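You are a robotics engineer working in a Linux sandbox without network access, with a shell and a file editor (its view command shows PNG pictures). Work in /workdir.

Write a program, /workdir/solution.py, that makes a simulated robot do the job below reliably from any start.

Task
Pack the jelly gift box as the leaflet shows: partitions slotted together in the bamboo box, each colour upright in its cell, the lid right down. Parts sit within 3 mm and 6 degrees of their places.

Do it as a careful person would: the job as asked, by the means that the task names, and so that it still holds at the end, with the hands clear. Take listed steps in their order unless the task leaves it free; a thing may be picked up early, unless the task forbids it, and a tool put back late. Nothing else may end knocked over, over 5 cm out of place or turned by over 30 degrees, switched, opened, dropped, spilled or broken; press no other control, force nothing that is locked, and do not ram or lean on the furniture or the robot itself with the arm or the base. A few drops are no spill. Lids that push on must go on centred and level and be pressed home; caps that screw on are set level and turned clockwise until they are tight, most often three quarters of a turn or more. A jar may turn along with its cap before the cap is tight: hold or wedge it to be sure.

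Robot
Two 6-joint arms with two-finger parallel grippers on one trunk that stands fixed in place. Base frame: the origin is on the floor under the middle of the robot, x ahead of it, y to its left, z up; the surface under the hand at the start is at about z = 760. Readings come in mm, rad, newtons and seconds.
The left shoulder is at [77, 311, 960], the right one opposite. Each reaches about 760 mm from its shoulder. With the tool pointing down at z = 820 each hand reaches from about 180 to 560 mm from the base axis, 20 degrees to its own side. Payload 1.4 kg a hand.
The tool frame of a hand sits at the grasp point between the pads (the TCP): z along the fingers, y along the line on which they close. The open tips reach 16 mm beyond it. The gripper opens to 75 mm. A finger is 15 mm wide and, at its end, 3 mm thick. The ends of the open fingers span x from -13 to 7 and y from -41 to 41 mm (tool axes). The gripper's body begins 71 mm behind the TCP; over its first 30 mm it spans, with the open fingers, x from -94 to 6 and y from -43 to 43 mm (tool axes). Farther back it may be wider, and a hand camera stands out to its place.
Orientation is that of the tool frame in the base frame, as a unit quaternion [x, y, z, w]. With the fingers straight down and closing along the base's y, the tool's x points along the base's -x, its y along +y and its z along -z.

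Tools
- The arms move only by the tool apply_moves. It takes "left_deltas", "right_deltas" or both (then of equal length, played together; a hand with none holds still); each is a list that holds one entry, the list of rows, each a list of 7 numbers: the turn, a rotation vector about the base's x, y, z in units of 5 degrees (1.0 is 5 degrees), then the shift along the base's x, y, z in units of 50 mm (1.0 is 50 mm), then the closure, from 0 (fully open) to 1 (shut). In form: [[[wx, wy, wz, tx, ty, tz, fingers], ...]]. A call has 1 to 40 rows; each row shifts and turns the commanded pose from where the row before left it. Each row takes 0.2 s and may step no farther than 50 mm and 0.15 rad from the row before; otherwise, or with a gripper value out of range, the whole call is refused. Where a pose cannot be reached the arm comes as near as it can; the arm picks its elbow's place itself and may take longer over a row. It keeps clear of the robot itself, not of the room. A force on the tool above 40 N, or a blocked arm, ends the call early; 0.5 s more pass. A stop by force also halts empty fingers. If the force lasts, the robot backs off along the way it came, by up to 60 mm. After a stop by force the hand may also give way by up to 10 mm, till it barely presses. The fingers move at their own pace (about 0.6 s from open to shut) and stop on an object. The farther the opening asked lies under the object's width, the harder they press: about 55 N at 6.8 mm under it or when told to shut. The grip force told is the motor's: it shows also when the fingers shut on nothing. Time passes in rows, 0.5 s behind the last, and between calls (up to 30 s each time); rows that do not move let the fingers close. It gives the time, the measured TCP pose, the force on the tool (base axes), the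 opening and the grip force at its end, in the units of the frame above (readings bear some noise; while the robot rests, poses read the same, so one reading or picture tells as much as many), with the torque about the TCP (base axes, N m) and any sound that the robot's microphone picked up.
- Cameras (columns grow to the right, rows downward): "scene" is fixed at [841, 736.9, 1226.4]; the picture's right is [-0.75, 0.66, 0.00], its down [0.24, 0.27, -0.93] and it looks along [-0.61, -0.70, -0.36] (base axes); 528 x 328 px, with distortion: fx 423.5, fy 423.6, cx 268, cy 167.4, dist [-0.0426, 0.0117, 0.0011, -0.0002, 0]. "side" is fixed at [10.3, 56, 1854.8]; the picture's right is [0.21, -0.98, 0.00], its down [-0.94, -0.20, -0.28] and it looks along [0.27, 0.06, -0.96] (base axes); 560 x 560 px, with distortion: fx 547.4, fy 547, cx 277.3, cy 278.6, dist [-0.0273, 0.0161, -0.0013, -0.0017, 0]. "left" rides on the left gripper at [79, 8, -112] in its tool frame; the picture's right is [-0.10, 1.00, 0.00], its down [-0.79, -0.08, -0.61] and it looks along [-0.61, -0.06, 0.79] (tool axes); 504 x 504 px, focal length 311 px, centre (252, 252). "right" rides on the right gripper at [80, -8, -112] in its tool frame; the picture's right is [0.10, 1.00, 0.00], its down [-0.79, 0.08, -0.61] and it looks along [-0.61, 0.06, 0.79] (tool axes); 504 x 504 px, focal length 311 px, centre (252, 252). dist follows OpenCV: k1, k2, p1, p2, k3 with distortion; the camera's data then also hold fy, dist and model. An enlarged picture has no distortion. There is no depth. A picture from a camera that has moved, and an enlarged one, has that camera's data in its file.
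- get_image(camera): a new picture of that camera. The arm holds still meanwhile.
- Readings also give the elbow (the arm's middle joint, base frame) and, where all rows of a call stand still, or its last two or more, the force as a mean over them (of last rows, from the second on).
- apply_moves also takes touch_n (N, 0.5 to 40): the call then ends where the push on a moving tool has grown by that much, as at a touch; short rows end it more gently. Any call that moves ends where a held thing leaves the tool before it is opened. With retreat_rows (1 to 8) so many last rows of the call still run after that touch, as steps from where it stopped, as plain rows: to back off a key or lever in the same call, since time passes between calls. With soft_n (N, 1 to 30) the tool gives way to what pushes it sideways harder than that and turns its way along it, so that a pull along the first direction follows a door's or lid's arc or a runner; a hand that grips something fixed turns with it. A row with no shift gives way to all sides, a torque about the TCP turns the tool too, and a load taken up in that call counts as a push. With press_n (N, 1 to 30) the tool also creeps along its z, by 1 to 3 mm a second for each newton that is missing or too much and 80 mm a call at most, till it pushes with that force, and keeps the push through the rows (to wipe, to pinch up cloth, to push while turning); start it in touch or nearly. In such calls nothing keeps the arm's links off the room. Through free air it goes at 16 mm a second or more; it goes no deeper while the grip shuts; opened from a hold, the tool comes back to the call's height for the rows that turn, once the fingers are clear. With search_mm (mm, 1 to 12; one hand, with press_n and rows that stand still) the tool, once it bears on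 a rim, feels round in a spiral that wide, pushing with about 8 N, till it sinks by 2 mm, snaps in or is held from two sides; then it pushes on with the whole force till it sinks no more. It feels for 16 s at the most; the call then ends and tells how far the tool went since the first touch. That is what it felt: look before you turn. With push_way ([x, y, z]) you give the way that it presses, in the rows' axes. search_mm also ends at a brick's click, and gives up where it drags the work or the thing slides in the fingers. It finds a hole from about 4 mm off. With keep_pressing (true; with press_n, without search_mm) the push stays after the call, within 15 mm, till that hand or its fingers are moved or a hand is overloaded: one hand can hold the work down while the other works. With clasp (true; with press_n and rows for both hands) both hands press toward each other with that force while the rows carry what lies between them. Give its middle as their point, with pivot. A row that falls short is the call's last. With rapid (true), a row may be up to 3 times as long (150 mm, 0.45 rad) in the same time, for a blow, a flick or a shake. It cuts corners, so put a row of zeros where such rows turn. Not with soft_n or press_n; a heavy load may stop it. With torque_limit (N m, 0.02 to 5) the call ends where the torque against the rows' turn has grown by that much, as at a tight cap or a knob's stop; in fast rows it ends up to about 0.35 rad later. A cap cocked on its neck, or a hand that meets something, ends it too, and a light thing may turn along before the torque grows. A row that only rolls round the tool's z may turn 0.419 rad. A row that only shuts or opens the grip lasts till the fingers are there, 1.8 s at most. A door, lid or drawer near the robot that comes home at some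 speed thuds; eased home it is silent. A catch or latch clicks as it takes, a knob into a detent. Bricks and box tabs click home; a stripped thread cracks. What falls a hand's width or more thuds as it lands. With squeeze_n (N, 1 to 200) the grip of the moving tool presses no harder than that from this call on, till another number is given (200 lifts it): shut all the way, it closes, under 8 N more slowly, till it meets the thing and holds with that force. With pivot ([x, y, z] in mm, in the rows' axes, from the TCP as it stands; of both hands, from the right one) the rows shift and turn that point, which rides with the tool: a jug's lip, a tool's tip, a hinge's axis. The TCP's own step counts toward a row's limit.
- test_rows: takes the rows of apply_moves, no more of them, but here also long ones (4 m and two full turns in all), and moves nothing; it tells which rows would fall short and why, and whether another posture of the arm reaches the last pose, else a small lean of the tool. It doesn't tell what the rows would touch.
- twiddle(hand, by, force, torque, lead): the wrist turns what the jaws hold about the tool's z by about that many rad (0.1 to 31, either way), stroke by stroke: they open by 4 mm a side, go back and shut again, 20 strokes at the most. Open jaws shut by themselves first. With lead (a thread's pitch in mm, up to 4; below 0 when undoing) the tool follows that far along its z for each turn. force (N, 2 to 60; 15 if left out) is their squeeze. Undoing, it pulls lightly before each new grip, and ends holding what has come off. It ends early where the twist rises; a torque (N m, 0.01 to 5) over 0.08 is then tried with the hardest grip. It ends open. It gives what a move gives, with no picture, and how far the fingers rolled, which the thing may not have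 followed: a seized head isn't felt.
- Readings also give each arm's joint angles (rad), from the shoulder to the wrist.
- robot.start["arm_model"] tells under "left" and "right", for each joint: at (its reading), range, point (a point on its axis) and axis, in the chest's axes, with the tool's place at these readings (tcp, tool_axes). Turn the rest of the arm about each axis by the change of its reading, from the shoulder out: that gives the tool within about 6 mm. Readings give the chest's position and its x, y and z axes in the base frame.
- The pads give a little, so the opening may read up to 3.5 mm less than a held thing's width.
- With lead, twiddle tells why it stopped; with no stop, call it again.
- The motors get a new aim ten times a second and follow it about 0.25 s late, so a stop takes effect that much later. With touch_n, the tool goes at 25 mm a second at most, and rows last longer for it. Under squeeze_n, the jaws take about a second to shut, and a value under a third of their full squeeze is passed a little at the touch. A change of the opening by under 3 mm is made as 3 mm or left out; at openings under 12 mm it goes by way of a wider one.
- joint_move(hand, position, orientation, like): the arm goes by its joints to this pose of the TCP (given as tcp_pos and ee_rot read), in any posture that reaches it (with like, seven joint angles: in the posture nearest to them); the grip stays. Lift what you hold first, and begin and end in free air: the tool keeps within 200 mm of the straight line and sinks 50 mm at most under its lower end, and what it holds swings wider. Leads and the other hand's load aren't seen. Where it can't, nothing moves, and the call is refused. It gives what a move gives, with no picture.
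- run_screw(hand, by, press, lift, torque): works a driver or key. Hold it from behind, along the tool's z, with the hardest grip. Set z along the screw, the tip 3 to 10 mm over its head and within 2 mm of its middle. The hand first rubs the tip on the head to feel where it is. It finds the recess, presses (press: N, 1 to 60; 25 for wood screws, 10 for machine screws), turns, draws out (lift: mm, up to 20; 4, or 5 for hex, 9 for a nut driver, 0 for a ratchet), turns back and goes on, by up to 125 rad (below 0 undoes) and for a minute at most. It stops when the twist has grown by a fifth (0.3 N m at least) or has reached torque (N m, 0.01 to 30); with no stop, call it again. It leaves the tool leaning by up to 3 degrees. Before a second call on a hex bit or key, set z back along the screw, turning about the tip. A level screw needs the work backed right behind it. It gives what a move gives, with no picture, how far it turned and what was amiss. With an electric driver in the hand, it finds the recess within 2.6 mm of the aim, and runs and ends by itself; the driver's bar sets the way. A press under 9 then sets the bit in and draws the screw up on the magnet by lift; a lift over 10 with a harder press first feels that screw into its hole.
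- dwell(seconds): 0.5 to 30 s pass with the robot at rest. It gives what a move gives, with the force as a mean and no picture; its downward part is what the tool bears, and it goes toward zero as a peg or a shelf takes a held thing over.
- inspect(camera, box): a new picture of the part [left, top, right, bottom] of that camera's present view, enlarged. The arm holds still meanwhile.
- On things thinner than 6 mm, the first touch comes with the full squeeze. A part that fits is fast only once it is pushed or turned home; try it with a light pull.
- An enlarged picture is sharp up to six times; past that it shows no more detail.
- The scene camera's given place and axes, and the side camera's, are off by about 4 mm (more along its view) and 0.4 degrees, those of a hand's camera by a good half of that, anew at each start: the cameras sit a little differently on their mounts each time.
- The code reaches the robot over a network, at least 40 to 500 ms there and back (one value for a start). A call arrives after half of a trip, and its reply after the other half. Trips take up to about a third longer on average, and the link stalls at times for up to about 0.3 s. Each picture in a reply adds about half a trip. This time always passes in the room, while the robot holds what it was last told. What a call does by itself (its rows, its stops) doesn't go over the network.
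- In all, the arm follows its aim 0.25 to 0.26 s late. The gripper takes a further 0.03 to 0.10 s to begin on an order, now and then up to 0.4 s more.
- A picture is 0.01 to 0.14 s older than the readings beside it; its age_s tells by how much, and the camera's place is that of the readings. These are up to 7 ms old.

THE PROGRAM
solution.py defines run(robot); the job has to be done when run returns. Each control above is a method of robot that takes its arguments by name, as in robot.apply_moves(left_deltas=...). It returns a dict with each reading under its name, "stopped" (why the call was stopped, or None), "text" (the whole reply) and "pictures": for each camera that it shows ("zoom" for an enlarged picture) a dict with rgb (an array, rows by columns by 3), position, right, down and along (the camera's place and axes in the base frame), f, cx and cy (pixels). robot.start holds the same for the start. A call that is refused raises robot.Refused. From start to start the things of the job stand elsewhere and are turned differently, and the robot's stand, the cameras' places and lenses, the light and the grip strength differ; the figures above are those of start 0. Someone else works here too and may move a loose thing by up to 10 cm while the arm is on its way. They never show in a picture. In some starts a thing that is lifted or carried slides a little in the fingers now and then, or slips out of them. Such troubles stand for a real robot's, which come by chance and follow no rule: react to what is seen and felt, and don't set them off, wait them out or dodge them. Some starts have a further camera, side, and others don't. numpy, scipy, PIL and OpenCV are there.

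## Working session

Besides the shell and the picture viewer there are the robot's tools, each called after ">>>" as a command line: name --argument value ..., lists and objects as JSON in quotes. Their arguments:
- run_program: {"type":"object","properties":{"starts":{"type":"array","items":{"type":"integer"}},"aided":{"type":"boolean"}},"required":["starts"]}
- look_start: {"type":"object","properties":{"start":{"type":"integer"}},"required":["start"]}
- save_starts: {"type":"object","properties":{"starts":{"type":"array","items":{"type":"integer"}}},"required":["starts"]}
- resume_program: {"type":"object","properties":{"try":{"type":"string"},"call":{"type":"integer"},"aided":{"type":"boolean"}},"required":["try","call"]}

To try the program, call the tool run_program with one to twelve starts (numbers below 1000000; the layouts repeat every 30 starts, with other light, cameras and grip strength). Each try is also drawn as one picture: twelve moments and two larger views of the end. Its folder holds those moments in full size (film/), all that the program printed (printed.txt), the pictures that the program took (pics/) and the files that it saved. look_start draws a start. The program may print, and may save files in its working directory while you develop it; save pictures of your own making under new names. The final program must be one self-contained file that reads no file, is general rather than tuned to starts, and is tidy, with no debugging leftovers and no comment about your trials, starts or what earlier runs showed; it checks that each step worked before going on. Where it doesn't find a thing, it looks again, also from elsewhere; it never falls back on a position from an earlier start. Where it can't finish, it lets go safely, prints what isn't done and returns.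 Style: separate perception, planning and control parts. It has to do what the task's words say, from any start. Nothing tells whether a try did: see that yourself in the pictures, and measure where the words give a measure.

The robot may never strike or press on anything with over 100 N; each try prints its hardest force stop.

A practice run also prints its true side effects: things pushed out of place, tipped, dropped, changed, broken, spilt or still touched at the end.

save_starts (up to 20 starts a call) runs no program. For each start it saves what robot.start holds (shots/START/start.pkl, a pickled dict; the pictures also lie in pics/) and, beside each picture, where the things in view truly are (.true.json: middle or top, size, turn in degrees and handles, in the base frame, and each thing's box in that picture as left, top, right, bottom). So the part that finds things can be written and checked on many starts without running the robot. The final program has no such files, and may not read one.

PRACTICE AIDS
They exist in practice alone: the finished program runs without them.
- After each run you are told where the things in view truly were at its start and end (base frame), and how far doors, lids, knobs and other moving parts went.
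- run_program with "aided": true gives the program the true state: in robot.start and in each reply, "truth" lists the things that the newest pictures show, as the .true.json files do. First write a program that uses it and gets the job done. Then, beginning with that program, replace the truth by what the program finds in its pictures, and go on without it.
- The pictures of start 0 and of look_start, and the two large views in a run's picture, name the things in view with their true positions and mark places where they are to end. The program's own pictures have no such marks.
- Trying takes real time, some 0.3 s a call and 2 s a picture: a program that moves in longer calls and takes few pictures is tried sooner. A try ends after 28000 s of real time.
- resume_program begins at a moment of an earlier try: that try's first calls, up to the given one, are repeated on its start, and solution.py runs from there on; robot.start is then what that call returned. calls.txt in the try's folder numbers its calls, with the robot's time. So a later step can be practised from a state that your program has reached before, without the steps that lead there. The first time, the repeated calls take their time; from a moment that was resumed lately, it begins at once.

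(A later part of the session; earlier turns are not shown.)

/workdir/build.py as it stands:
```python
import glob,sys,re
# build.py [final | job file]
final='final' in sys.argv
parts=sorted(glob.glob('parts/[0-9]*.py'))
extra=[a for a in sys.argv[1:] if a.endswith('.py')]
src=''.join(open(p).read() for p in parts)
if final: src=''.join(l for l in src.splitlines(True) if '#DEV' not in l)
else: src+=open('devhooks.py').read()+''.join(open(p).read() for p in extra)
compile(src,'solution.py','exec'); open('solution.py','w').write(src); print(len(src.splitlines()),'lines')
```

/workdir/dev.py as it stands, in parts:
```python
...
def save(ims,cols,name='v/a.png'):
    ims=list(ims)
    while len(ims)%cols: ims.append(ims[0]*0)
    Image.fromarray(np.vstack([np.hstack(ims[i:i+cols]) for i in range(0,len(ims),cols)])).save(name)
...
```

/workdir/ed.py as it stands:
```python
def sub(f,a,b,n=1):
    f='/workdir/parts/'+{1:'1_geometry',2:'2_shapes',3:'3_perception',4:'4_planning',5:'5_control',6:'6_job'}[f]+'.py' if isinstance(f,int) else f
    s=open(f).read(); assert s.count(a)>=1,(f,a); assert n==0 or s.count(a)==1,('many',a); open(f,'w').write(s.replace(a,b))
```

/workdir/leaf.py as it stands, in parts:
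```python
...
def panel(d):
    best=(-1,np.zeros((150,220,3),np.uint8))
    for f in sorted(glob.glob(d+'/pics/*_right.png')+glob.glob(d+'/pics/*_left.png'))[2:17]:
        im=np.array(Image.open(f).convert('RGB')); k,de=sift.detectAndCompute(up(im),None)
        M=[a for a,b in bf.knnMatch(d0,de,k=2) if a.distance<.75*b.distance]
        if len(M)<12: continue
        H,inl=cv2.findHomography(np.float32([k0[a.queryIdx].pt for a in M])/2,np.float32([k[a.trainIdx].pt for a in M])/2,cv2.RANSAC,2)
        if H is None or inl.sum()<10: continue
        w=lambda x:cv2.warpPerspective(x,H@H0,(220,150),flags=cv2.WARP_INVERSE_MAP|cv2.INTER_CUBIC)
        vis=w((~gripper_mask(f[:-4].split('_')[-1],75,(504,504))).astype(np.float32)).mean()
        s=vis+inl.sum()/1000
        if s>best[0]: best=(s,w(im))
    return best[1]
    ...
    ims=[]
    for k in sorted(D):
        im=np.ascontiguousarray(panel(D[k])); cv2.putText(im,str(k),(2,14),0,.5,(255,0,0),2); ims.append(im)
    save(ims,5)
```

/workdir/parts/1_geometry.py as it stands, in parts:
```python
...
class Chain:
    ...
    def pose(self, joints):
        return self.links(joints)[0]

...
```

>>> run_program --starts '[23,26,27,53]' --aided true

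```text
start 23: the program ran to its end; ended at 1081 s after 838 calls; force stops 0; side effects: none; picture: runs/046_start23/film.png
truly, at the start (base frame, mm): bamboo box middle [347.0, -49.0, 773.0], turned -86.0 degrees; jelly cup middle [190.0, 271.0, 783.0], turned 77.0 degrees; jelly cup middle [200.0, 209.0, 783.0], turned -54.0 degrees; jelly cup middle [196.0, 142.0, 783.0], turned -14.0 degrees; jelly cup middle [271.0, 271.0, 783.0], turned 26.0 degrees; jelly cup middle [262.0, 137.0, 783.0], turned 106.0 degrees; jelly cup middle [345.0, 260.0, 783.0], turned -39.0 degrees; jelly cup middle [334.0, 200.0, 783.0], turned -174.0 degrees; jelly cup middle [329.0, 133.0, 783.0], turned -134.0 degrees; long partition middle [285.0, -312.0, 777.0], turned -90.0 degrees; short partition middle [183.0, -312.0, 777.0], turned -90.0 degrees; short partition middle [217.0, -312.0, 777.0], turned -90.0 degrees; short partition middle [251.0, -312.0, 777.0], turned -90.0 degrees; clear lid middle [390.0, -312.0, 799.0], turned -90.0 degrees; partition board middle [312.0, -312.0, 767.0], turned -90.0 degrees; blue jelly cup middle [267.0, 204.0, 783.0], turned 66.0 degrees
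truly, at the end (base frame, mm): bamboo box middle [349.0, -48.0, 773.0], turned -86.0 degrees; jelly cup middle [373.0, -19.0, 784.0], turned 35.0 degrees; jelly cup middle [328.0, -128.0, 784.0], turned -114.0 degrees; jelly cup middle [318.0, 28.0, 784.0], turned -61.0 degrees; jelly cup middle [376.0, -71.0, 784.0], turned -16.0 degrees; jelly cup middle [325.0, -75.0, 784.0], turned 90.0 degrees; jelly cup middle [381.0, -123.0, 784.0], turned -85.0 degrees; jelly cup middle [321.0, -23.0, 784.0], turned 156.0 degrees; jelly cup middle [370.0, 31.0, 784.0], turned -143.0 degrees; long partition middle [350.0, -47.0, 776.0], turned 94.0 degrees; short partition middle [353.0, -100.0, 776.0], turned 4.0 degrees; short partition middle [350.0, -47.0, 776.0], turned 4.0 degrees; short partition middle [346.0, 4.0, 776.0], turned 4.0 degrees; clear lid middle [350.0, -47.0, 798.0], turned -86.0 degrees; partition board middle [337.0, -310.0, 767.0], turned -90.0 degrees; blue jelly cup middle [267.0, 204.0, 783.0], turned 66.0 degrees
Trying again: the right arm stopped: stopped in row 12 (right hand): the held thing left the tool; the commanded pose is now the measured one
Going on, although the lid is not in the hand

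start 26: the program ran to its end; ended at 984 s after 546 calls; force stops 0; side effects: none; picture: runs/046_start26/film.png
truly, at the start (base frame, mm): bamboo box middle [405.0, 0.0, 773.0], turned 178.0 degrees; jelly cup middle [333.0, 407.0, 783.0], turned -101.0 degrees; jelly cup middle [321.0, 341.0, 783.0], turned -61.0 degrees; jelly cup middle [308.0, 275.0, 783.0], turned -21.0 degrees; jelly cup middle [399.0, 394.0, 783.0], turned 19.0 degrees; jelly cup middle [374.0, 262.0, 783.0], turned 99.0 degrees; jelly cup middle [465.0, 381.0, 783.0], turned 139.0 degrees; jelly cup middle [452.0, 316.0, 783.0], turned 179.0 degrees; jelly cup middle [440.0, 250.0, 783.0], turned -141.0 degrees; long partition middle [378.0, -219.0, 777.0], turned -88.0 degrees; short partition middle [276.0, -223.0, 777.0], turned -88.0 degrees; short partition middle [310.0, -222.0, 777.0], turned -88.0 degrees; short partition middle [344.0, -220.0, 777.0], turned -88.0 degrees; clear lid middle [483.0, -216.0, 799.0], turned -88.0 degrees; blue jelly cup middle [386.0, 328.0, 783.0], turned 59.0 degrees; jelly tray middle [386.0, 328.0, 766.0], turned -101.0 degrees
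truly, at the end (base frame, mm): bamboo box middle [407.0, 3.0, 773.0], turned 179.0 degrees; jelly cup middle [432.0, -24.0, 784.0], turned -164.0 degrees; jelly cup middle [484.0, -24.0, 784.0], turned -108.0 degrees; jelly cup middle [486.0, 28.0, 784.0], turned -48.0 degrees; jelly cup middle [435.0, 28.0, 784.0], turned -30.0 degrees; jelly cup middle [381.0, 30.0, 784.0], turned 65.0 degrees; jelly cup middle [328.0, -19.0, 784.0], turned 76.0 degrees; jelly cup middle [381.0, -21.0, 784.0], turned 131.0 degrees; jelly cup middle [331.0, 31.0, 784.0], turned -179.0 degrees; long partition middle [407.0, 3.0, 776.0], turned 179.0 degrees; short partition middle [460.0, 2.0, 776.0], turned -91.0 degrees; short partition middle [408.0, 3.0, 776.0], turned -91.0 degrees; short partition middle [355.0, 4.0, 776.0], turned -91.0 degrees; clear lid middle [409.0, 3.0, 798.0], turned -1.0 degrees; blue jelly cup middle [386.0, 328.0, 783.0], turned 59.0 degrees; jelly tray middle [386.0, 328.0, 766.0], turned -101.0 degrees
Trying again: the short partition is held up

start 27: the program ran to its end; ended at 1247 s after 622 calls; force stops 0; side effects: none; picture: runs/046_start27/film.png
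truly, at the start (base frame, mm): bamboo box middle [443.0, -126.0, 773.0], turned -89.0 degrees; jelly cup middle [292.0, -4.0, 779.0], turned 177.0 degrees; jelly cup middle [315.0, 119.0, 783.0], turned -48.0 degrees; jelly cup middle [317.0, 52.0, 783.0], turned -8.0 degrees; jelly cup middle [380.0, 189.0, 783.0], turned 32.0 degrees; jelly cup middle [384.0, 55.0, 783.0], turned 112.0 degrees; jelly cup middle [447.0, 191.0, 783.0], turned 152.0 degrees; jelly cup middle [467.0, 127.0, 783.0], turned -35.0 degrees; jelly cup middle [465.0, 59.0, 783.0], turned 89.0 degrees; long partition middle [378.0, -420.0, 777.0], turned -90.0 degrees; short partition middle [276.0, -420.0, 777.0], turned -90.0 degrees; short partition middle [310.0, -420.0, 777.0], turned -90.0 degrees; short partition middle [344.0, -420.0, 777.0], turned -90.0 degrees; clear lid middle [483.0, -420.0, 799.0], turned -90.0 degrees; blue jelly cup middle [382.0, 122.0, 783.0], turned 72.0 degrees; jelly tray middle [382.0, 122.0, 766.0], turned -88.0 degrees
truly, at the end (base frame, mm): bamboo box middle [396.0, -148.0, 773.0], turned -89.0 degrees; jelly cup middle [370.0, -174.0, 784.0], turned 165.0 degrees; jelly cup middle [420.0, -69.0, 784.0], turned -58.0 degrees; jelly cup middle [423.0, -225.0, 784.0], turned -41.0 degrees; jelly cup middle [370.0, -122.0, 784.0], turned -1.0 degrees; jelly cup middle [421.0, -121.0, 784.0], turned 88.0 degrees; jelly cup middle [368.0, -71.0, 784.0], turned 118.0 degrees; jelly cup middle [423.0, -173.0, 784.0], turned -78.0 degrees; jelly cup middle [371.0, -226.0, 784.0], turned 48.0 degrees; long partition middle [396.0, -147.0, 776.0], turned 91.0 degrees; short partition middle [398.0, -199.0, 776.0], turned 1.0 degrees; short partition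 middle [396.0, -147.0, 776.0], turned 1.0 degrees; short partition middle [395.0, -96.0, 776.0], turned 2.0 degrees; clear lid middle [397.0, -146.0, 798.0], turned -89.0 degrees; partition board middle [408.0, -420.0, 767.0], turned -90.0 degrees; blue jelly cup middle [382.0, 122.0, 783.0], turned 72.0 degrees

start 53: the program ran to its end; ended at 1077 s after 729 calls; force stops 0; side effects: none; picture: runs/046_start53/film.png
truly, at the start (base frame, mm): bamboo box middle [347.0, -49.0, 773.0], turned -86.0 degrees; jelly cup middle [190.0, 271.0, 783.0], turned 77.0 degrees; jelly cup middle [200.0, 209.0, 783.0], turned -54.0 degrees; jelly cup middle [196.0, 142.0, 783.0], turned -14.0 degrees; jelly cup middle [271.0, 271.0, 783.0], turned 26.0 degrees; jelly cup middle [262.0, 137.0, 783.0], turned 106.0 degrees; jelly cup middle [345.0, 260.0, 783.0], turned -39.0 degrees; jelly cup middle [334.0, 200.0, 783.0], turned -174.0 degrees; jelly cup middle [329.0, 133.0, 783.0], turned -134.0 degrees; long partition middle [285.0, -312.0, 777.0], turned -90.0 degrees; short partition middle [183.0, -312.0, 777.0], turned -90.0 degrees; short partition middle [217.0, -312.0, 777.0], turned -90.0 degrees; short partition middle [251.0, -312.0, 777.0], turned -90.0 degrees; clear lid middle [390.0, -312.0, 799.0], turned -90.0 degrees; partition board middle [312.0, -312.0, 767.0], turned -90.0 degrees; blue jelly cup middle [267.0, 204.0, 783.0], turned 66.0 degrees
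truly, at the end (base frame, mm): bamboo box middle [348.0, -49.0, 773.0], turned -86.0 degrees; jelly cup middle [373.0, -22.0, 784.0], turned 33.0 degrees; jelly cup middle [370.0, 30.0, 784.0], turned -96.0 degrees; jelly cup middle [318.0, 27.0, 784.0], turned -59.0 degrees; jelly cup middle [320.0, -24.0, 784.0], turned -17.0 degrees; jelly cup middle [325.0, -76.0, 784.0], turned 90.0 degrees; jelly cup middle [379.0, -124.0, 784.0], turned -85.0 degrees; jelly cup middle [375.0, -73.0, 784.0], turned 157.0 degrees; jelly cup middle [327.0, -128.0, 784.0], turned -160.0 degrees; long partition middle [349.0, -49.0, 776.0], turned 94.0 degrees; short partition middle [352.0, -101.0, 776.0], turned 4.0 degrees; short partition middle [349.0, -49.0, 776.0], turned 4.0 degrees; short partition middle [345.0, 3.0, 776.0], turned 4.0 degrees; clear lid middle [349.0, -49.0, 798.0], turned -86.0 degrees; partition board middle [336.0, -310.0, 767.0], turned -90.0 degrees; blue jelly cup middle [267.0, 204.0, 783.0], turned 66.0 degrees
```

```bash
cd /workdir && python rep.py 46 | sed -E 's/\(slid \[[^]]*\]\) ?/s/g; s/\|(red|pur|gre|ora) s*([01]\.[0-9])\/0\.[0-9] //g; s/L-?[0-9.]+,-?[0-9.]+ //g' | cut -c1-900; grep -h "  test " runs/046_*/log.txt | sed -E 's/\[[^]]*\]//; s/short by.*//; s/; sh.*//; s/; s$//' | cut -c1-110 | sort | uniq -c | sort -rn | head -30
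```

```text
start23 152 pics cal66:1.02 |lon 0.1/1.2 |sho 0.2/0.7 |sho 0.2/1.0 |sho 0.1/0.4 |pur 156.2/0.1 |pur1 0.9/0.2 |ora [EVENT draw out (array([195.1, 268.2, 763.2,  -0. ,   0. ,   0. ]), array([  1.1,   0. ,  43.2, 175.7,  -0. , 180. ]), array([349.5, 251.2, 761.7,   0. ,   0.1,  -9.2]))] 1.3/0.1 |lid [EVENT stop stopped in row 12 (right hand): the held thing left the tool; the commanded pose is now the measured one [1.  1.8 1.5] [ 339.5  -57.7  882.1 -179.8   -5.2 -178.3]] <right arm stopped: stopped in row 12 (right hand): held thin> [EVENT lost lid 0.0 [343.  -58.8 845.6   0.2  -0.1 -88.3]] <Going on, although lid is not in hand> |lid1 |lid2 2.2/1.9
     moved: #017 clear lid [23.  2.  0.]; #017 partition board [24.  2.  0.]
start26 140 pics cal65:0.95 |lon 0.0/1.1 |sho 0.2/0.7 |sho <short is held up> |sho1 0.2/0.6 |sho 0.1/0.8 |ora 2.5/0.1 |ora1 s0.4/0.1 |red 2.0/0.2 |red 2.0/0.2 |lid 2.0/1.6
start27 172 pics cal66:0.80 |lon cal66:1.13 0.1/0.7 |sho 0.2/0.7 |sho 0.1/1.0 |sho 0.0/0.2 |red 165.0/0.0 |red1 0.8/0.2 |pur 155.9/0.0 |pur1 s0.7/0.2 |gre 115.8/0.0 |gre1 0.4/0.1 |ora 103.6/0.1 |ora1 1.0/0.1 |ora 74.4/0.1 |ora1 0.6/0.0 |lid 2.5/2.3
     moved: #016 bamboo box [-48. -23.   0.]
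start53 123 pics cal66:1.15 |lon 0.1/1.2 |sho 0.2/1.1 |sho 0.2/1.2 |sho 0.1/0.6 |ora [EVENT draw out (array([194.8, 267.5, 763. ,  -0. ,   0. ,   0. ]), array([  1.1,   0. ,  43.2, 175.7,  -0. , 180. ]), array([350.4, 252.2, 762. ,   0. ,   0.1,  -9.3]))] 0.7/0.1 |lid s2.3/2.2
     moved: #007 clear lid [-26.  14.   0.]; #017 clear lid [22.  2.  0.]; #017 partition board [23.  2.  0.]
    149       test left 4   row 4, 5, 6 (row 4: the arm would meet the robot's body; 
     60       test left 4   row 2, 3, 4, 5, 6, 7 (row 2: the arm would meet the other arm; 
     57       test left 4   row 3, 4, 5, 6 (row 3: the arm would meet the robot's body; 
     40       test left 4   row 4, 5, 6, 7 (row 4: the arm would meet the robot's body; 
     14       test left 4   row 5 (row 5: the arm would meet the robot's body; 
      7       test right 4  : row 2, 3, 4, 5, 6, 7 (row 2: the arm would meet the other arm; 
      3       test right 4  : row 5 (row 5: the arm would meet the robot's body; 
      3       test left 4   row 4, 5, 6 (row 4: the arm would meet the other arm; 
      2       test right 4  : row 3, 4, 5, 6 (row 3: the arm would meet the robot's body; 
      2       test left 4   row 5, 6 (row 5: the arm would meet the robot's body; 
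      2       test left 4   row 4, 5, 6, 7 (row 4: the arm would meet the other arm; 
      1       test left 4   row 2, 4, 5, 6, 7 (row 2: the arm would meet the other arm; 
```

```bash
cd /workdir && python - <<'EOF'
from ed import sub
sub(5,'''        return all(int(short_row) < 3''','''        if "other arm" in verdict:          # it will be parked by then, but now it hides any other reason
            return min(pose[0, 3] for pose in poses) > 260
        return all(int(short_row) < 3''')
EOF
python build.py && python leaf.py 42; ls runs/042_start20/film; cat runs/042_start20/printed.txt
```

```text
1758 lines
00_0s.png
01_47s.png
02_94s.png
03_125s.png
04_181s.png
05_262s.png
06_363s.png
07_506s.png
08_698s.png
09_816s.png
10_955s.png
11_1061s.png
Trying again: the orange cup is not where it was
```

View /workdir/v/a.png

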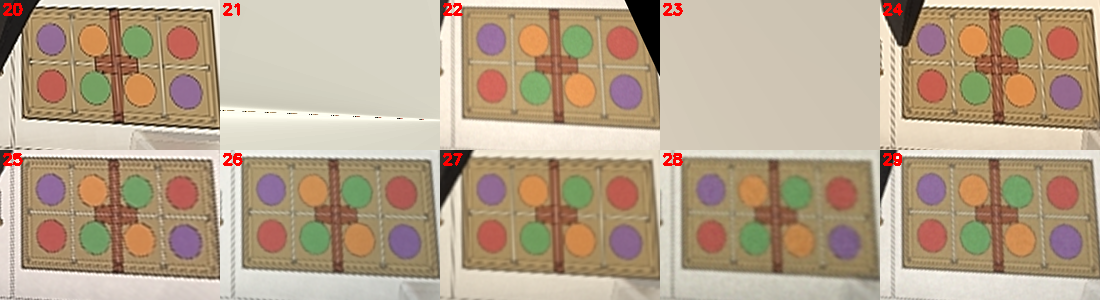

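```bash
cd /workdir && python - <<'EOF'
import re
s=open('leaf.py').read()
s=s.replace("        s=vis+inl.sum()/1000\n","        if not 0.3<abs(np.linalg.det(H[:2,:2]/H[2,2]))<3 or w(im).std((0,1)).mean()<25: continue\n        s=vis+inl.sum()/1000\n")
s=s.replace("for k in sorted(D):","for k in [k for k in sorted(D) if k in (21,23)]:").replace("save(ims,5)","save(ims,2)")
open('/tmp/leaf2.py','w').write(s)
EOF
PYTHONPATH=. python /tmp/leaf2.py 42
```

```text
Traceback (most recent call last):
  File "/tmp/leaf2.py", line 1, in <module>
    from dev import *
  File "/workdir/dev.py", line 3, in <module>
    for _f in sorted(glob.glob('/workdir/parts/[0-9]*.py')): exec(compile(open(_f).read(),_f,'exec'))
                                                             ~~~~^^^^^^^^^^^^^^^^^^^^^^^^^^^^^^^^^^^^
  File "/workdir/parts/1_geometry.py", line 11, in <module>
    import cv2
ModuleNotFoundError: No module named 'cv2'
```

View /workdir/v/a.png

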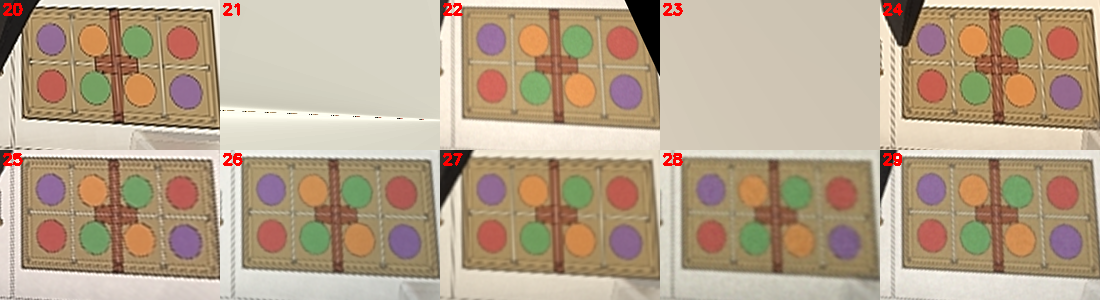

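```bash
cd /workdir && cp /tmp/leaf2.py leaf2.py && python leaf2.py 42 && echo done
```

```text
done
```

View /workdir/v/a.png

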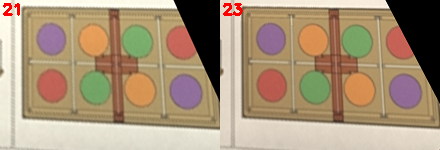

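>>> run_program --starts '[50,51,52,54,55,56,57,58,59,83,82,86]' --aided true

```text
start 50: the program ran to its end; ended at 1165 s after 543 calls; force stops 0; side effects: none; picture: runs/047_start50/film.png
truly, at the start (base frame, mm): bamboo box middle [464.0, -41.0, 773.0], turned -81.0 degrees; jelly cup middle [311.0, 287.0, 783.0], turned -90.0 degrees; jelly cup middle [310.0, 220.0, 783.0], turned -50.0 degrees; jelly cup middle [310.0, 153.0, 783.0], turned -10.0 degrees; jelly cup middle [378.0, 287.0, 783.0], turned 30.0 degrees; jelly cup middle [377.0, 153.0, 783.0], turned 110.0 degrees; jelly cup middle [440.0, 295.0, 783.0], turned -76.0 degrees; jelly cup middle [444.0, 220.0, 783.0], turned -170.0 degrees; jelly cup middle [444.0, 153.0, 783.0], turned -130.0 degrees; long partition middle [378.0, -320.0, 777.0], turned -90.0 degrees; short partition middle [276.0, -320.0, 777.0], turned -90.0 degrees; short partition middle [310.0, -320.0, 777.0], turned -90.0 degrees; short partition middle [344.0, -320.0, 777.0], turned -90.0 degrees; clear lid middle [483.0, -320.0, 799.0], turned -90.0 degrees; blue jelly cup middle [377.0, 220.0, 783.0], turned 70.0 degrees; jelly tray middle [377.0, 220.0, 766.0], turned -90.0 degrees
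truly, at the end (base frame, mm): bamboo box middle [366.0, -53.0, 773.0], turned -91.0 degrees; jelly cup middle [391.0, -27.0, 784.0], turned -133.0 degrees; jelly cup middle [339.0, -130.0, 784.0], turned -91.0 degrees; jelly cup middle [390.0, -130.0, 784.0], turned -33.0 degrees; jelly cup middle [340.0, -25.0, 784.0], turned -18.0 degrees; jelly cup middle [340.0, -78.0, 784.0], turned 81.0 degrees; jelly cup middle [340.0, 27.0, 784.0], turned -121.0 degrees; jelly cup middle [391.0, -78.0, 784.0], turned 152.0 degrees; jelly cup middle [393.0, 27.0, 784.0], turned -149.0 degrees; long partition middle [366.0, -53.0, 776.0], turned 89.0 degrees; short partition middle [365.0, -105.0, 776.0], turned -1.0 degrees; short partition middle [366.0, -53.0, 776.0], turned -1.0 degrees; short partition middle [366.0, -1.0, 776.0], turned -1.0 degrees; clear lid middle [365.0, -52.0, 798.0], turned -91.0 degrees; blue jelly cup middle [377.0, 220.0, 783.0], turned 70.0 degrees; partition board middle [406.0, -320.0, 767.0], turned -90.0 degrees

start 51: the program ran to its end; ended at 1153 s after 515 calls; force stops 0; side effects: none; picture: runs/047_start51/film.png
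truly, at the start (base frame, mm): bamboo box middle [517.0, -100.0, 773.0], turned -174.0 degrees; jelly cup middle [418.0, 235.0, 783.0], turned -89.0 degrees; jelly cup middle [419.0, 168.0, 783.0], turned -49.0 degrees; jelly cup middle [420.0, 101.0, 783.0], turned -9.0 degrees; jelly cup middle [485.0, 237.0, 783.0], turned 31.0 degrees; jelly cup middle [487.0, 103.0, 783.0], turned 111.0 degrees; jelly cup middle [552.0, 238.0, 783.0], turned 151.0 degrees; jelly cup middle [553.0, 171.0, 783.0], turned -169.0 degrees; jelly cup middle [554.0, 104.0, 783.0], turned -129.0 degrees; long partition middle [479.0, -317.0, 777.0], turned -91.0 degrees; short partition middle [377.0, -316.0, 777.0], turned -91.0 degrees; short partition middle [411.0, -316.0, 777.0], turned -91.0 degrees; short partition middle [445.0, -317.0, 777.0], turned -91.0 degrees; clear lid middle [622.0, -346.0, 799.0], turned -176.0 degrees; partition board middle [506.0, -318.0, 767.0], turned -91.0 degrees; blue jelly cup middle [486.0, 170.0, 783.0], turned 71.0 degrees
truly, at the end (base frame, mm): bamboo box middle [427.0, -49.0, 773.0], turned -90.0 degrees; jelly cup middle [452.0, -23.0, 784.0], turned -122.0 degrees; jelly cup middle [452.0, 29.0, 784.0], turned -68.0 degrees; jelly cup middle [451.0, -127.0, 784.0], turned -43.0 degrees; jelly cup middle [399.0, -21.0, 784.0], turned -8.0 degrees; jelly cup middle [399.0, -75.0, 784.0], turned 85.0 degrees; jelly cup middle [400.0, 30.0, 784.0], turned 117.0 degrees; jelly cup middle [451.0, -74.0, 784.0], turned 159.0 degrees; jelly cup middle [399.0, -128.0, 784.0], turned -162.0 degrees; long partition middle [426.0, -49.0, 776.0], turned 90.0 degrees; short partition middle [426.0, -101.0, 776.0], turned 0.0 degrees; short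 partition middle [426.0, 3.0, 776.0], turned 0.0 degrees; short partition middle [426.0, -50.0, 776.0], turned 0.0 degrees; clear lid middle [428.0, -49.0, 798.0], turned -90.0 degrees; partition board middle [509.0, -318.0, 767.0], turned -91.0 degrees; blue jelly cup middle [484.0, 176.0, 783.0], turned 70.0 degrees

start 52: the program ran to its end; ended at 1035 s after 574 calls; force stops 0; side effects: none; picture: runs/047_start52/film.png
truly, at the start (base frame, mm): bamboo box middle [338.0, -89.0, 773.0], turned -88.0 degrees; jelly cup middle [199.0, 221.0, 783.0], turned -82.0 degrees; jelly cup middle [208.0, 154.0, 783.0], turned -42.0 degrees; jelly cup middle [217.0, 88.0, 783.0], turned -2.0 degrees; jelly cup middle [265.0, 230.0, 783.0], turned 38.0 degrees; jelly cup middle [283.0, 97.0, 783.0], turned 118.0 degrees; jelly cup middle [340.0, 224.0, 783.0], turned 100.0 degrees; jelly cup middle [340.0, 172.0, 783.0], turned -162.0 degrees; jelly cup middle [349.0, 106.0, 783.0], turned -122.0 degrees; long partition middle [278.0, -370.0, 777.0], turned -90.0 degrees; short partition middle [176.0, -370.0, 777.0], turned -90.0 degrees; short partition middle [210.0, -370.0, 777.0], turned -90.0 degrees; short partition middle [244.0, -370.0, 777.0], turned -90.0 degrees; clear lid middle [383.0, -370.0, 799.0], turned -90.0 degrees; blue jelly cup middle [274.0, 163.0, 783.0], turned 78.0 degrees; jelly tray middle [274.0, 163.0, 766.0], turned -82.0 degrees
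truly, at the end (base frame, mm): bamboo box middle [341.0, -88.0, 773.0], turned -88.0 degrees; jelly cup middle [365.0, -61.0, 784.0], turned -131.0 degrees; jelly cup middle [364.0, -10.0, 784.0], turned -84.0 degrees; jelly cup middle [369.0, -166.0, 784.0], turned -45.0 degrees; jelly cup middle [367.0, -112.0, 784.0], turned 3.0 degrees; jelly cup middle [315.0, -114.0, 784.0], turned 101.0 degrees; jelly cup middle [311.0, -11.0, 784.0], turned 64.0 degrees; jelly cup middle [313.0, -62.0, 784.0], turned -173.0 degrees; jelly cup middle [316.0, -167.0, 784.0], turned -150.0 degrees; long partition middle [341.0, -89.0, 776.0], turned 92.0 degrees; short partition middle [343.0, -140.0, 776.0], turned 2.0 degrees; short partition middle [341.0, -88.0, 776.0], turned 2.0 degrees; short partition middle [339.0, -36.0, 776.0], turned 2.0 degrees; clear lid middle [341.0, -87.0, 798.0], turned -88.0 degrees; partition board middle [330.0, -370.0, 767.0], turned -90.0 degrees; blue jelly cup middle [274.0, 163.0, 783.0], turned 78.0 degrees

start 54: the program ran to its end; ended at 1216 s after 526 calls; force stops 0; side effects: none; picture: runs/047_start54/film.png
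truly, at the start (base frame, mm): bamboo box middle [488.0, -8.0, 773.0], turned -109.0 degrees; jelly cup middle [368.0, 353.0, 783.0], turned -96.0 degrees; jelly cup middle [360.0, 286.0, 783.0], turned -56.0 degrees; jelly cup middle [353.0, 219.0, 783.0], turned -16.0 degrees; jelly cup middle [434.0, 345.0, 783.0], turned 24.0 degrees; jelly cup middle [420.0, 212.0, 783.0], turned 104.0 degrees; jelly cup middle [501.0, 338.0, 783.0], turned 144.0 degrees; jelly cup middle [494.0, 272.0, 783.0], turned -176.0 degrees; jelly cup middle [496.0, 195.0, 783.0], turned 58.0 degrees; long partition middle [432.0, -276.0, 777.0], turned -92.0 degrees; short partition middle [330.0, -273.0, 777.0], turned -92.0 degrees; short partition middle [364.0, -274.0, 777.0], turned -92.0 degrees; short partition middle [398.0, -275.0, 777.0], turned -92.0 degrees; clear lid middle [537.0, -279.0, 799.0], turned -92.0 degrees; blue jelly cup middle [427.0, 279.0, 783.0], turned 64.0 degrees; partition board middle [459.0, -277.0, 767.0], turned -92.0 degrees
truly, at the end (base frame, mm): bamboo box middle [404.0, -5.0, 773.0], turned -91.0 degrees; jelly cup middle [377.0, -31.0, 784.0], turned -151.0 degrees; jelly cup middle [432.0, 71.0, 784.0], turned -87.0 degrees; jelly cup middle [428.0, -82.0, 784.0], turned -48.0 degrees; jelly cup middle [379.0, 22.0, 784.0], turned -24.0 degrees; jelly cup middle [431.0, 21.0, 784.0], turned 81.0 degrees; jelly cup middle [379.0, 74.0, 784.0], turned 108.0 degrees; jelly cup middle [429.0, -31.0, 784.0], turned 147.0 degrees; jelly cup middle [377.0, -82.0, 784.0], turned 21.0 degrees; long partition middle [405.0, -5.0, 776.0], turned -91.0 degrees; short partition middle [404.0, -57.0, 776.0], turned 178.0 degrees; short partition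 middle [405.0, -5.0, 776.0], turned 179.0 degrees; short partition middle [406.0, 46.0, 776.0], turned 179.0 degrees; clear lid middle [404.0, -4.0, 798.0], turned -91.0 degrees; blue jelly cup middle [427.0, 279.0, 783.0], turned 64.0 degrees; partition board middle [458.0, -276.0, 767.0], turned -92.0 degrees
Trying again: the short partition is held up

start 55: the program ran to its end; ended at 1179 s after 575 calls; force stops 0; side effects: none; picture: runs/047_start55/film.png
truly, at the start (base frame, mm): bamboo box middle [509.0, -165.0, 773.0], turned -90.0 degrees; jelly cup middle [353.0, 160.0, 783.0], turned -92.0 degrees; jelly cup middle [350.0, 93.0, 783.0], turned -52.0 degrees; jelly cup middle [348.0, 26.0, 783.0], turned -12.0 degrees; jelly cup middle [420.0, 157.0, 783.0], turned 28.0 degrees; jelly cup middle [414.0, 24.0, 783.0], turned 108.0 degrees; jelly cup middle [487.0, 155.0, 783.0], turned 148.0 degrees; jelly cup middle [484.0, 88.0, 783.0], turned -172.0 degrees; jelly cup middle [481.0, 21.0, 783.0], turned -132.0 degrees; long partition middle [417.0, -420.0, 777.0], turned -92.0 degrees; short partition middle [315.0, -415.0, 777.0], turned -92.0 degrees; short partition middle [349.0, -417.0, 777.0], turned -92.0 degrees; short partition middle [383.0, -418.0, 777.0], turned -92.0 degrees; clear lid middle [555.0, -452.0, 799.0], turned -8.0 degrees; blue jelly cup middle [417.0, 90.0, 783.0], turned 68.0 degrees; jelly tray middle [417.0, 90.0, 766.0], turned -92.0 degrees
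truly, at the end (base frame, mm): bamboo box middle [396.0, -151.0, 773.0], turned -93.0 degrees; jelly cup middle [424.0, -125.0, 784.0], turned -127.0 degrees; jelly cup middle [427.0, -74.0, 784.0], turned -63.0 degrees; jelly cup middle [419.0, -229.0, 784.0], turned -44.0 degrees; jelly cup middle [421.0, -178.0, 784.0], turned -19.0 degrees; jelly cup middle [368.0, -176.0, 784.0], turned 82.0 degrees; jelly cup middle [373.0, -71.0, 784.0], turned 116.0 degrees; jelly cup middle [371.0, -123.0, 784.0], turned 160.0 degrees; jelly cup middle [366.0, -227.0, 784.0], turned -172.0 degrees; long partition middle [396.0, -150.0, 776.0], turned 87.0 degrees; short partition middle [394.0, -202.0, 776.0], turned -3.0 degrees; short partition middle [397.0, -150.0, 776.0], turned -3.0 degrees; short partition middle [399.0, -99.0, 776.0], turned -2.0 degrees; clear lid middle [398.0, -151.0, 798.0], turned 87.0 degrees; partition board middle [444.0, -421.0, 767.0], turned -92.0 degrees; blue jelly cup middle [417.0, 90.0, 783.0], turned 68.0 degrees

start 56: the program ran to its end; ended at 910 s after 458 calls; force stops 0; side effects: none; picture: runs/047_start56/film.png
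truly, at the start (base frame, mm): bamboo box middle [405.0, 0.0, 773.0], turned 178.0 degrees; jelly cup middle [333.0, 407.0, 783.0], turned -101.0 degrees; jelly cup middle [321.0, 341.0, 783.0], turned -61.0 degrees; jelly cup middle [308.0, 275.0, 783.0], turned -21.0 degrees; jelly cup middle [399.0, 394.0, 783.0], turned 19.0 degrees; jelly cup middle [374.0, 262.0, 783.0], turned 99.0 degrees; jelly cup middle [465.0, 381.0, 783.0], turned 139.0 degrees; jelly cup middle [452.0, 316.0, 783.0], turned 179.0 degrees; jelly cup middle [440.0, 250.0, 783.0], turned -141.0 degrees; long partition middle [378.0, -219.0, 777.0], turned -88.0 degrees; short partition middle [276.0, -223.0, 777.0], turned -88.0 degrees; short partition middle [310.0, -222.0, 777.0], turned -88.0 degrees; short partition middle [344.0, -221.0, 777.0], turned -88.0 degrees; clear lid middle [483.0, -216.0, 799.0], turned -88.0 degrees; blue jelly cup middle [386.0, 328.0, 783.0], turned 59.0 degrees; jelly tray middle [386.0, 328.0, 766.0], turned -101.0 degrees
truly, at the end (base frame, mm): bamboo box middle [408.0, 2.0, 773.0], turned 178.0 degrees; jelly cup middle [434.0, -24.0, 784.0], turned -165.0 degrees; jelly cup middle [484.0, -26.0, 784.0], turned -109.0 degrees; jelly cup middle [486.0, 26.0, 784.0], turned -48.0 degrees; jelly cup middle [435.0, 27.0, 784.0], turned -34.0 degrees; jelly cup middle [383.0, 29.0, 784.0], turned 64.0 degrees; jelly cup middle [328.0, -21.0, 784.0], turned 76.0 degrees; jelly cup middle [381.0, -22.0, 784.0], turned 130.0 degrees; jelly cup middle [331.0, 31.0, 784.0], turned -179.0 degrees; long partition middle [408.0, 2.0, 776.0], turned 178.0 degrees; short partition middle [460.0, 1.0, 776.0], turned -92.0 degrees; short partition middle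 [408.0, 2.0, 776.0], turned -92.0 degrees; short partition middle [356.0, 4.0, 776.0], turned -91.0 degrees; clear lid middle [408.0, 3.0, 798.0], turned -2.0 degrees; blue jelly cup middle [386.0, 328.0, 783.0], turned 59.0 degrees; jelly tray middle [386.0, 328.0, 766.0], turned -101.0 degrees

start 57: the program ran to its end; ended at 1350 s after 698 calls; force stops 0; side effects: none; picture: runs/047_start57/film.png
truly, at the start (base frame, mm): bamboo box middle [443.0, -126.0, 773.0], turned -89.0 degrees; jelly cup middle [292.0, -4.0, 779.0], turned 177.0 degrees; jelly cup middle [315.0, 119.0, 783.0], turned -48.0 degrees; jelly cup middle [317.0, 52.0, 783.0], turned -8.0 degrees; jelly cup middle [380.0, 189.0, 783.0], turned 32.0 degrees; jelly cup middle [384.0, 55.0, 783.0], turned 112.0 degrees; jelly cup middle [447.0, 191.0, 783.0], turned 152.0 degrees; jelly cup middle [467.0, 127.0, 783.0], turned -35.0 degrees; jelly cup middle [465.0, 59.0, 783.0], turned 89.0 degrees; long partition middle [378.0, -420.0, 777.0], turned -90.0 degrees; short partition middle [276.0, -420.0, 777.0], turned -90.0 degrees; short partition middle [310.0, -420.0, 777.0], turned -90.0 degrees; short partition middle [344.0, -420.0, 777.0], turned -90.0 degrees; clear lid middle [483.0, -420.0, 799.0], turned -90.0 degrees; blue jelly cup middle [382.0, 122.0, 783.0], turned 72.0 degrees; jelly tray middle [382.0, 122.0, 766.0], turned -88.0 degrees
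truly, at the end (base frame, mm): bamboo box middle [397.0, -148.0, 773.0], turned -89.0 degrees; jelly cup middle [371.0, -173.0, 784.0], turned 168.0 degrees; jelly cup middle [422.0, -70.0, 784.0], turned -58.0 degrees; jelly cup middle [424.0, -224.0, 784.0], turned -40.0 degrees; jelly cup middle [372.0, -121.0, 784.0], turned 1.0 degrees; jelly cup middle [423.0, -121.0, 784.0], turned 88.0 degrees; jelly cup middle [369.0, -69.0, 784.0], turned 117.0 degrees; jelly cup middle [423.0, -173.0, 784.0], turned -79.0 degrees; jelly cup middle [370.0, -226.0, 784.0], turned 47.0 degrees; long partition middle [397.0, -148.0, 776.0], turned 91.0 degrees; short partition middle [398.0, -199.0, 776.0], turned 1.0 degrees; short partition middle [398.0, -148.0, 776.0], turned 1.0 degrees; short partition middle [397.0, -96.0, 776.0], turned 1.0 degrees; clear lid middle [398.0, -146.0, 798.0], turned -89.0 degrees; partition board middle [406.0, -420.0, 767.0], turned -90.0 degrees; blue jelly cup middle [382.0, 122.0, 783.0], turned 72.0 degrees

start 58: the program ran to its end; ended at 929 s after 462 calls; force stops 0; side effects: none; picture: runs/047_start58/film.png
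truly, at the start (base frame, mm): bamboo box middle [538.0, -49.0, 773.0], turned -88.0 degrees; jelly cup middle [421.0, 271.0, 783.0], turned -90.0 degrees; jelly cup middle [422.0, 204.0, 783.0], turned -50.0 degrees; jelly cup middle [422.0, 137.0, 783.0], turned -10.0 degrees; jelly cup middle [481.0, 282.0, 783.0], turned -101.0 degrees; jelly cup middle [483.0, 119.0, 783.0], turned -151.0 degrees; jelly cup middle [555.0, 272.0, 783.0], turned 150.0 degrees; jelly cup middle [574.0, 203.0, 783.0], turned 12.0 degrees; jelly cup middle [556.0, 138.0, 783.0], turned -130.0 degrees; long partition middle [479.0, -304.0, 777.0], turned -90.0 degrees; short partition middle [377.0, -304.0, 777.0], turned -90.0 degrees; short partition middle [411.0, -304.0, 777.0], turned -90.0 degrees; short partition middle [445.0, -304.0, 777.0], turned -90.0 degrees; clear lid middle [584.0, -303.0, 799.0], turned -90.0 degrees; partition board middle [506.0, -303.0, 767.0], turned -90.0 degrees; blue jelly cup middle [489.0, 204.0, 783.0], turned 70.0 degrees
truly, at the end (base frame, mm): bamboo box middle [420.0, -36.0, 773.0], turned -90.0 degrees; jelly cup middle [446.0, -9.0, 784.0], turned -123.0 degrees; jelly cup middle [445.0, 42.0, 784.0], turned -68.0 degrees; jelly cup middle [445.0, -115.0, 784.0], turned -47.0 degrees; jelly cup middle [393.0, -9.0, 784.0], turned -141.0 degrees; jelly cup middle [394.0, -62.0, 784.0], turned -175.0 degrees; jelly cup middle [394.0, 42.0, 784.0], turned 117.0 degrees; jelly cup middle [446.0, -63.0, 784.0], turned -20.0 degrees; jelly cup middle [394.0, -113.0, 784.0], turned -162.0 degrees; long partition middle [420.0, -36.0, 776.0], turned 90.0 degrees; short partition middle [420.0, -88.0, 776.0], turned 0.0 degrees; short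 partition middle [419.0, 15.0, 776.0], turned 0.0 degrees; short partition middle [420.0, -36.0, 776.0], turned 0.0 degrees; clear lid middle [420.0, -35.0, 798.0], turned -90.0 degrees; partition board middle [506.0, -303.0, 767.0], turned -90.0 degrees; blue jelly cup middle [489.0, 204.0, 783.0], turned 70.0 degrees

start 59: the program ran to its end; ended at 971 s after 473 calls; force stops 0; side effects: none; picture: runs/047_start59/film.png
truly, at the start (base frame, mm): bamboo box middle [409.0, 33.0, 773.0], turned -81.0 degrees; jelly cup middle [249.0, 353.0, 783.0], turned -87.0 degrees; jelly cup middle [252.0, 286.0, 783.0], turned -47.0 degrees; jelly cup middle [255.0, 219.0, 783.0], turned -7.0 degrees; jelly cup middle [316.0, 356.0, 783.0], turned 33.0 degrees; jelly cup middle [322.0, 222.0, 783.0], turned 113.0 degrees; jelly cup middle [383.0, 359.0, 783.0], turned 153.0 degrees; jelly cup middle [386.0, 292.0, 783.0], turned -167.0 degrees; jelly cup middle [389.0, 225.0, 783.0], turned -127.0 degrees; long partition middle [328.0, -270.0, 777.0], turned -90.0 degrees; short partition middle [226.0, -270.0, 777.0], turned -90.0 degrees; short partition middle [260.0, -270.0, 777.0], turned -90.0 degrees; short partition middle [294.0, -270.0, 777.0], turned -90.0 degrees; clear lid middle [433.0, -270.0, 799.0], turned -90.0 degrees; blue jelly cup middle [319.0, 289.0, 783.0], turned 73.0 degrees; jelly tray middle [319.0, 289.0, 766.0], turned -87.0 degrees
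truly, at the end (base frame, mm): bamboo box middle [410.0, 35.0, 773.0], turned -81.0 degrees; jelly cup middle [431.0, 66.0, 784.0], turned -122.0 degrees; jelly cup middle [423.0, 117.0, 784.0], turned -52.0 degrees; jelly cup middle [449.0, -37.0, 784.0], turned -27.0 degrees; jelly cup middle [380.0, 58.0, 784.0], turned -20.0 degrees; jelly cup middle [389.0, 5.0, 784.0], turned 86.0 degrees; jelly cup middle [372.0, 107.0, 784.0], turned 109.0 degrees; jelly cup middle [439.0, 15.0, 784.0], turned 155.0 degrees; jelly cup middle [396.0, -46.0, 784.0], turned -162.0 degrees; long partition middle [410.0, 35.0, 776.0], turned -81.0 degrees; short partition middle [419.0, -16.0, 776.0], turned -171.0 degrees; short partition middle [411.0, 35.0, 776.0], turned -171.0 degrees; short partition middle [402.0, 86.0, 776.0], turned -171.0 degrees; clear lid middle [411.0, 36.0, 798.0], turned -81.0 degrees; blue jelly cup middle [319.0, 289.0, 783.0], turned 73.0 degrees; jelly tray middle [319.0, 289.0, 766.0], turned -87.0 degrees

start 83: the program ran to its end; ended at 1075 s after 691 calls; force stops 0; side effects: none; picture: runs/047_start83/film.png
truly, at the start (base frame, mm): bamboo box middle [347.0, -49.0, 773.0], turned -86.0 degrees; jelly cup middle [190.0, 271.0, 783.0], turned 77.0 degrees; jelly cup middle [200.0, 209.0, 783.0], turned -54.0 degrees; jelly cup middle [196.0, 142.0, 783.0], turned -14.0 degrees; jelly cup middle [271.0, 271.0, 783.0], turned 26.0 degrees; jelly cup middle [262.0, 137.0, 783.0], turned 106.0 degrees; jelly cup middle [345.0, 260.0, 783.0], turned -39.0 degrees; jelly cup middle [334.0, 200.0, 783.0], turned -174.0 degrees; jelly cup middle [329.0, 133.0, 783.0], turned -134.0 degrees; long partition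 middle [285.0, -312.0, 777.0], turned -90.0 degrees; short partition middle [183.0, -312.0, 777.0], turned -90.0 degrees; short partition middle [217.0, -312.0, 777.0], turned -90.0 degrees; short partition middle [251.0, -312.0, 777.0], turned -90.0 degrees; clear lid middle [390.0, -312.0, 799.0], turned -90.0 degrees; blue jelly cup middle [267.0, 204.0, 783.0], turned 66.0 degrees; partition board middle [312.0, -312.0, 767.0], turned -90.0 degrees
truly, at the end (base frame, mm): bamboo box middle [347.0, -48.0, 773.0], turned -87.0 degrees; jelly cup middle [372.0, -20.0, 784.0], turned 31.0 degrees; jelly cup middle [369.0, 32.0, 784.0], turned -96.0 degrees; jelly cup middle [316.0, 29.0, 784.0], turned -60.0 degrees; jelly cup middle [374.0, -73.0, 784.0], turned -16.0 degrees; jelly cup middle [323.0, -76.0, 784.0], turned 90.0 degrees; jelly cup middle [377.0, -124.0, 784.0], turned -86.0 degrees; jelly cup middle [320.0, -23.0, 784.0], turned 155.0 degrees; jelly cup middle [326.0, -127.0, 784.0], turned -160.0 degrees; long partition middle [348.0, -48.0, 776.0], turned 93.0 degrees; short partition middle [350.0, -100.0, 776.0], turned 3.0 degrees; short partition middle [348.0, -48.0, 776.0], turned 3.0 degrees; short partition middle [345.0, 4.0, 776.0], turned 3.0 degrees; clear lid middle [348.0, -47.0, 798.0], turned -87.0 degrees; partition board middle [337.0, -310.0, 767.0], turned -90.0 degrees; blue jelly cup middle [267.0, 204.0, 783.0], turned 66.0 degrees

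start 82: the program ran to its end; ended at 910 s after 552 calls; force stops 0; side effects: none; picture: runs/047_start82/film.png
truly, at the start (base frame, mm): bamboo box middle [338.0, -89.0, 773.0], turned -89.0 degrees; jelly cup middle [199.0, 221.0, 783.0], turned -82.0 degrees; jelly cup middle [208.0, 154.0, 783.0], turned -42.0 degrees; jelly cup middle [217.0, 88.0, 783.0], turned -2.0 degrees; jelly cup middle [265.0, 230.0, 783.0], turned 38.0 degrees; jelly cup middle [283.0, 97.0, 783.0], turned 118.0 degrees; jelly cup middle [341.0, 224.0, 783.0], turned 100.0 degrees; jelly cup middle [340.0, 172.0, 783.0], turned -162.0 degrees; jelly cup middle [349.0, 106.0, 783.0], turned -122.0 degrees; long partition middle [278.0, -370.0, 777.0], turned -90.0 degrees; short partition middle [176.0, -370.0, 777.0], turned -90.0 degrees; short partition middle [210.0, -370.0, 777.0], turned -90.0 degrees; short partition middle [244.0, -370.0, 777.0], turned -90.0 degrees; clear lid middle [383.0, -370.0, 799.0], turned -90.0 degrees; partition board middle [305.0, -370.0, 767.0], turned -90.0 degrees; blue jelly cup middle [274.0, 163.0, 783.0], turned 78.0 degrees
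truly, at the end (base frame, mm): bamboo box middle [340.0, -89.0, 773.0], turned -89.0 degrees; jelly cup middle [366.0, -63.0, 784.0], turned -132.0 degrees; jelly cup middle [363.0, -10.0, 784.0], turned -65.0 degrees; jelly cup middle [367.0, -166.0, 784.0], turned -46.0 degrees; jelly cup middle [367.0, -114.0, 784.0], turned 3.0 degrees; jelly cup middle [316.0, -115.0, 784.0], turned 101.0 degrees; jelly cup middle [312.0, -11.0, 784.0], turned 65.0 degrees; jelly cup middle [314.0, -64.0, 784.0], turned -173.0 degrees; jelly cup middle [316.0, -167.0, 784.0], turned -150.0 degrees; long partition middle [340.0, -89.0, 776.0], turned 91.0 degrees; short partition middle [342.0, -141.0, 776.0], turned 1.0 degrees; short partition middle [340.0, -89.0, 776.0], turned 1.0 degrees; short partition middle [339.0, -37.0, 776.0], turned 2.0 degrees; clear lid middle [341.0, -87.0, 798.0], turned -89.0 degrees; partition board middle [325.0, -369.0, 767.0], turned -89.0 degrees; blue jelly cup middle [274.0, 163.0, 783.0], turned 78.0 degrees

start 86: the program ran to its end; ended at 1011 s after 527 calls; force stops 0; side effects: none; picture: runs/047_start86/film.png
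truly, at the start (base frame, mm): bamboo box middle [405.0, 0.0, 773.0], turned 178.0 degrees; jelly cup middle [333.0, 407.0, 783.0], turned -101.0 degrees; jelly cup middle [321.0, 341.0, 783.0], turned -61.0 degrees; jelly cup middle [308.0, 275.0, 783.0], turned -21.0 degrees; jelly cup middle [399.0, 394.0, 783.0], turned 19.0 degrees; jelly cup middle [374.0, 262.0, 783.0], turned 99.0 degrees; jelly cup middle [465.0, 381.0, 783.0], turned 139.0 degrees; jelly cup middle [452.0, 316.0, 783.0], turned 179.0 degrees; jelly cup middle [440.0, 250.0, 783.0], turned -141.0 degrees; long partition middle [378.0, -219.0, 777.0], turned -88.0 degrees; short partition middle [276.0, -223.0, 777.0], turned -88.0 degrees; short partition middle [310.0, -222.0, 777.0], turned -88.0 degrees; short partition middle [344.0, -221.0, 777.0], turned -88.0 degrees; clear lid middle [483.0, -216.0, 799.0], turned -88.0 degrees; partition board middle [405.0, -219.0, 767.0], turned -88.0 degrees; blue jelly cup middle [386.0, 328.0, 783.0], turned 59.0 degrees
truly, at the end (base frame, mm): bamboo box middle [406.0, 4.0, 773.0], turned 178.0 degrees; jelly cup middle [430.0, -22.0, 784.0], turned -165.0 degrees; jelly cup middle [482.0, -25.0, 784.0], turned -109.0 degrees; jelly cup middle [486.0, 27.0, 784.0], turned -48.0 degrees; jelly cup middle [432.0, 30.0, 784.0], turned -34.0 degrees; jelly cup middle [380.0, 31.0, 784.0], turned 65.0 degrees; jelly cup middle [326.0, -19.0, 784.0], turned 76.0 degrees; jelly cup middle [379.0, -20.0, 784.0], turned 127.0 degrees; jelly cup middle [329.0, 32.0, 784.0], turned -179.0 degrees; long partition middle [406.0, 5.0, 776.0], turned 178.0 degrees; short partition middle [458.0, 3.0, 776.0], turned -92.0 degrees; short partition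 middle [406.0, 5.0, 776.0], turned -92.0 degrees; short partition middle [354.0, 6.0, 776.0], turned -92.0 degrees; clear lid middle [407.0, 5.0, 798.0], turned -2.0 degrees; blue jelly cup middle [386.0, 328.0, 783.0], turned 59.0 degrees; jelly tray middle [386.0, 328.0, 766.0], turned -101.0 degrees
Trying again: the short partition is held up
```

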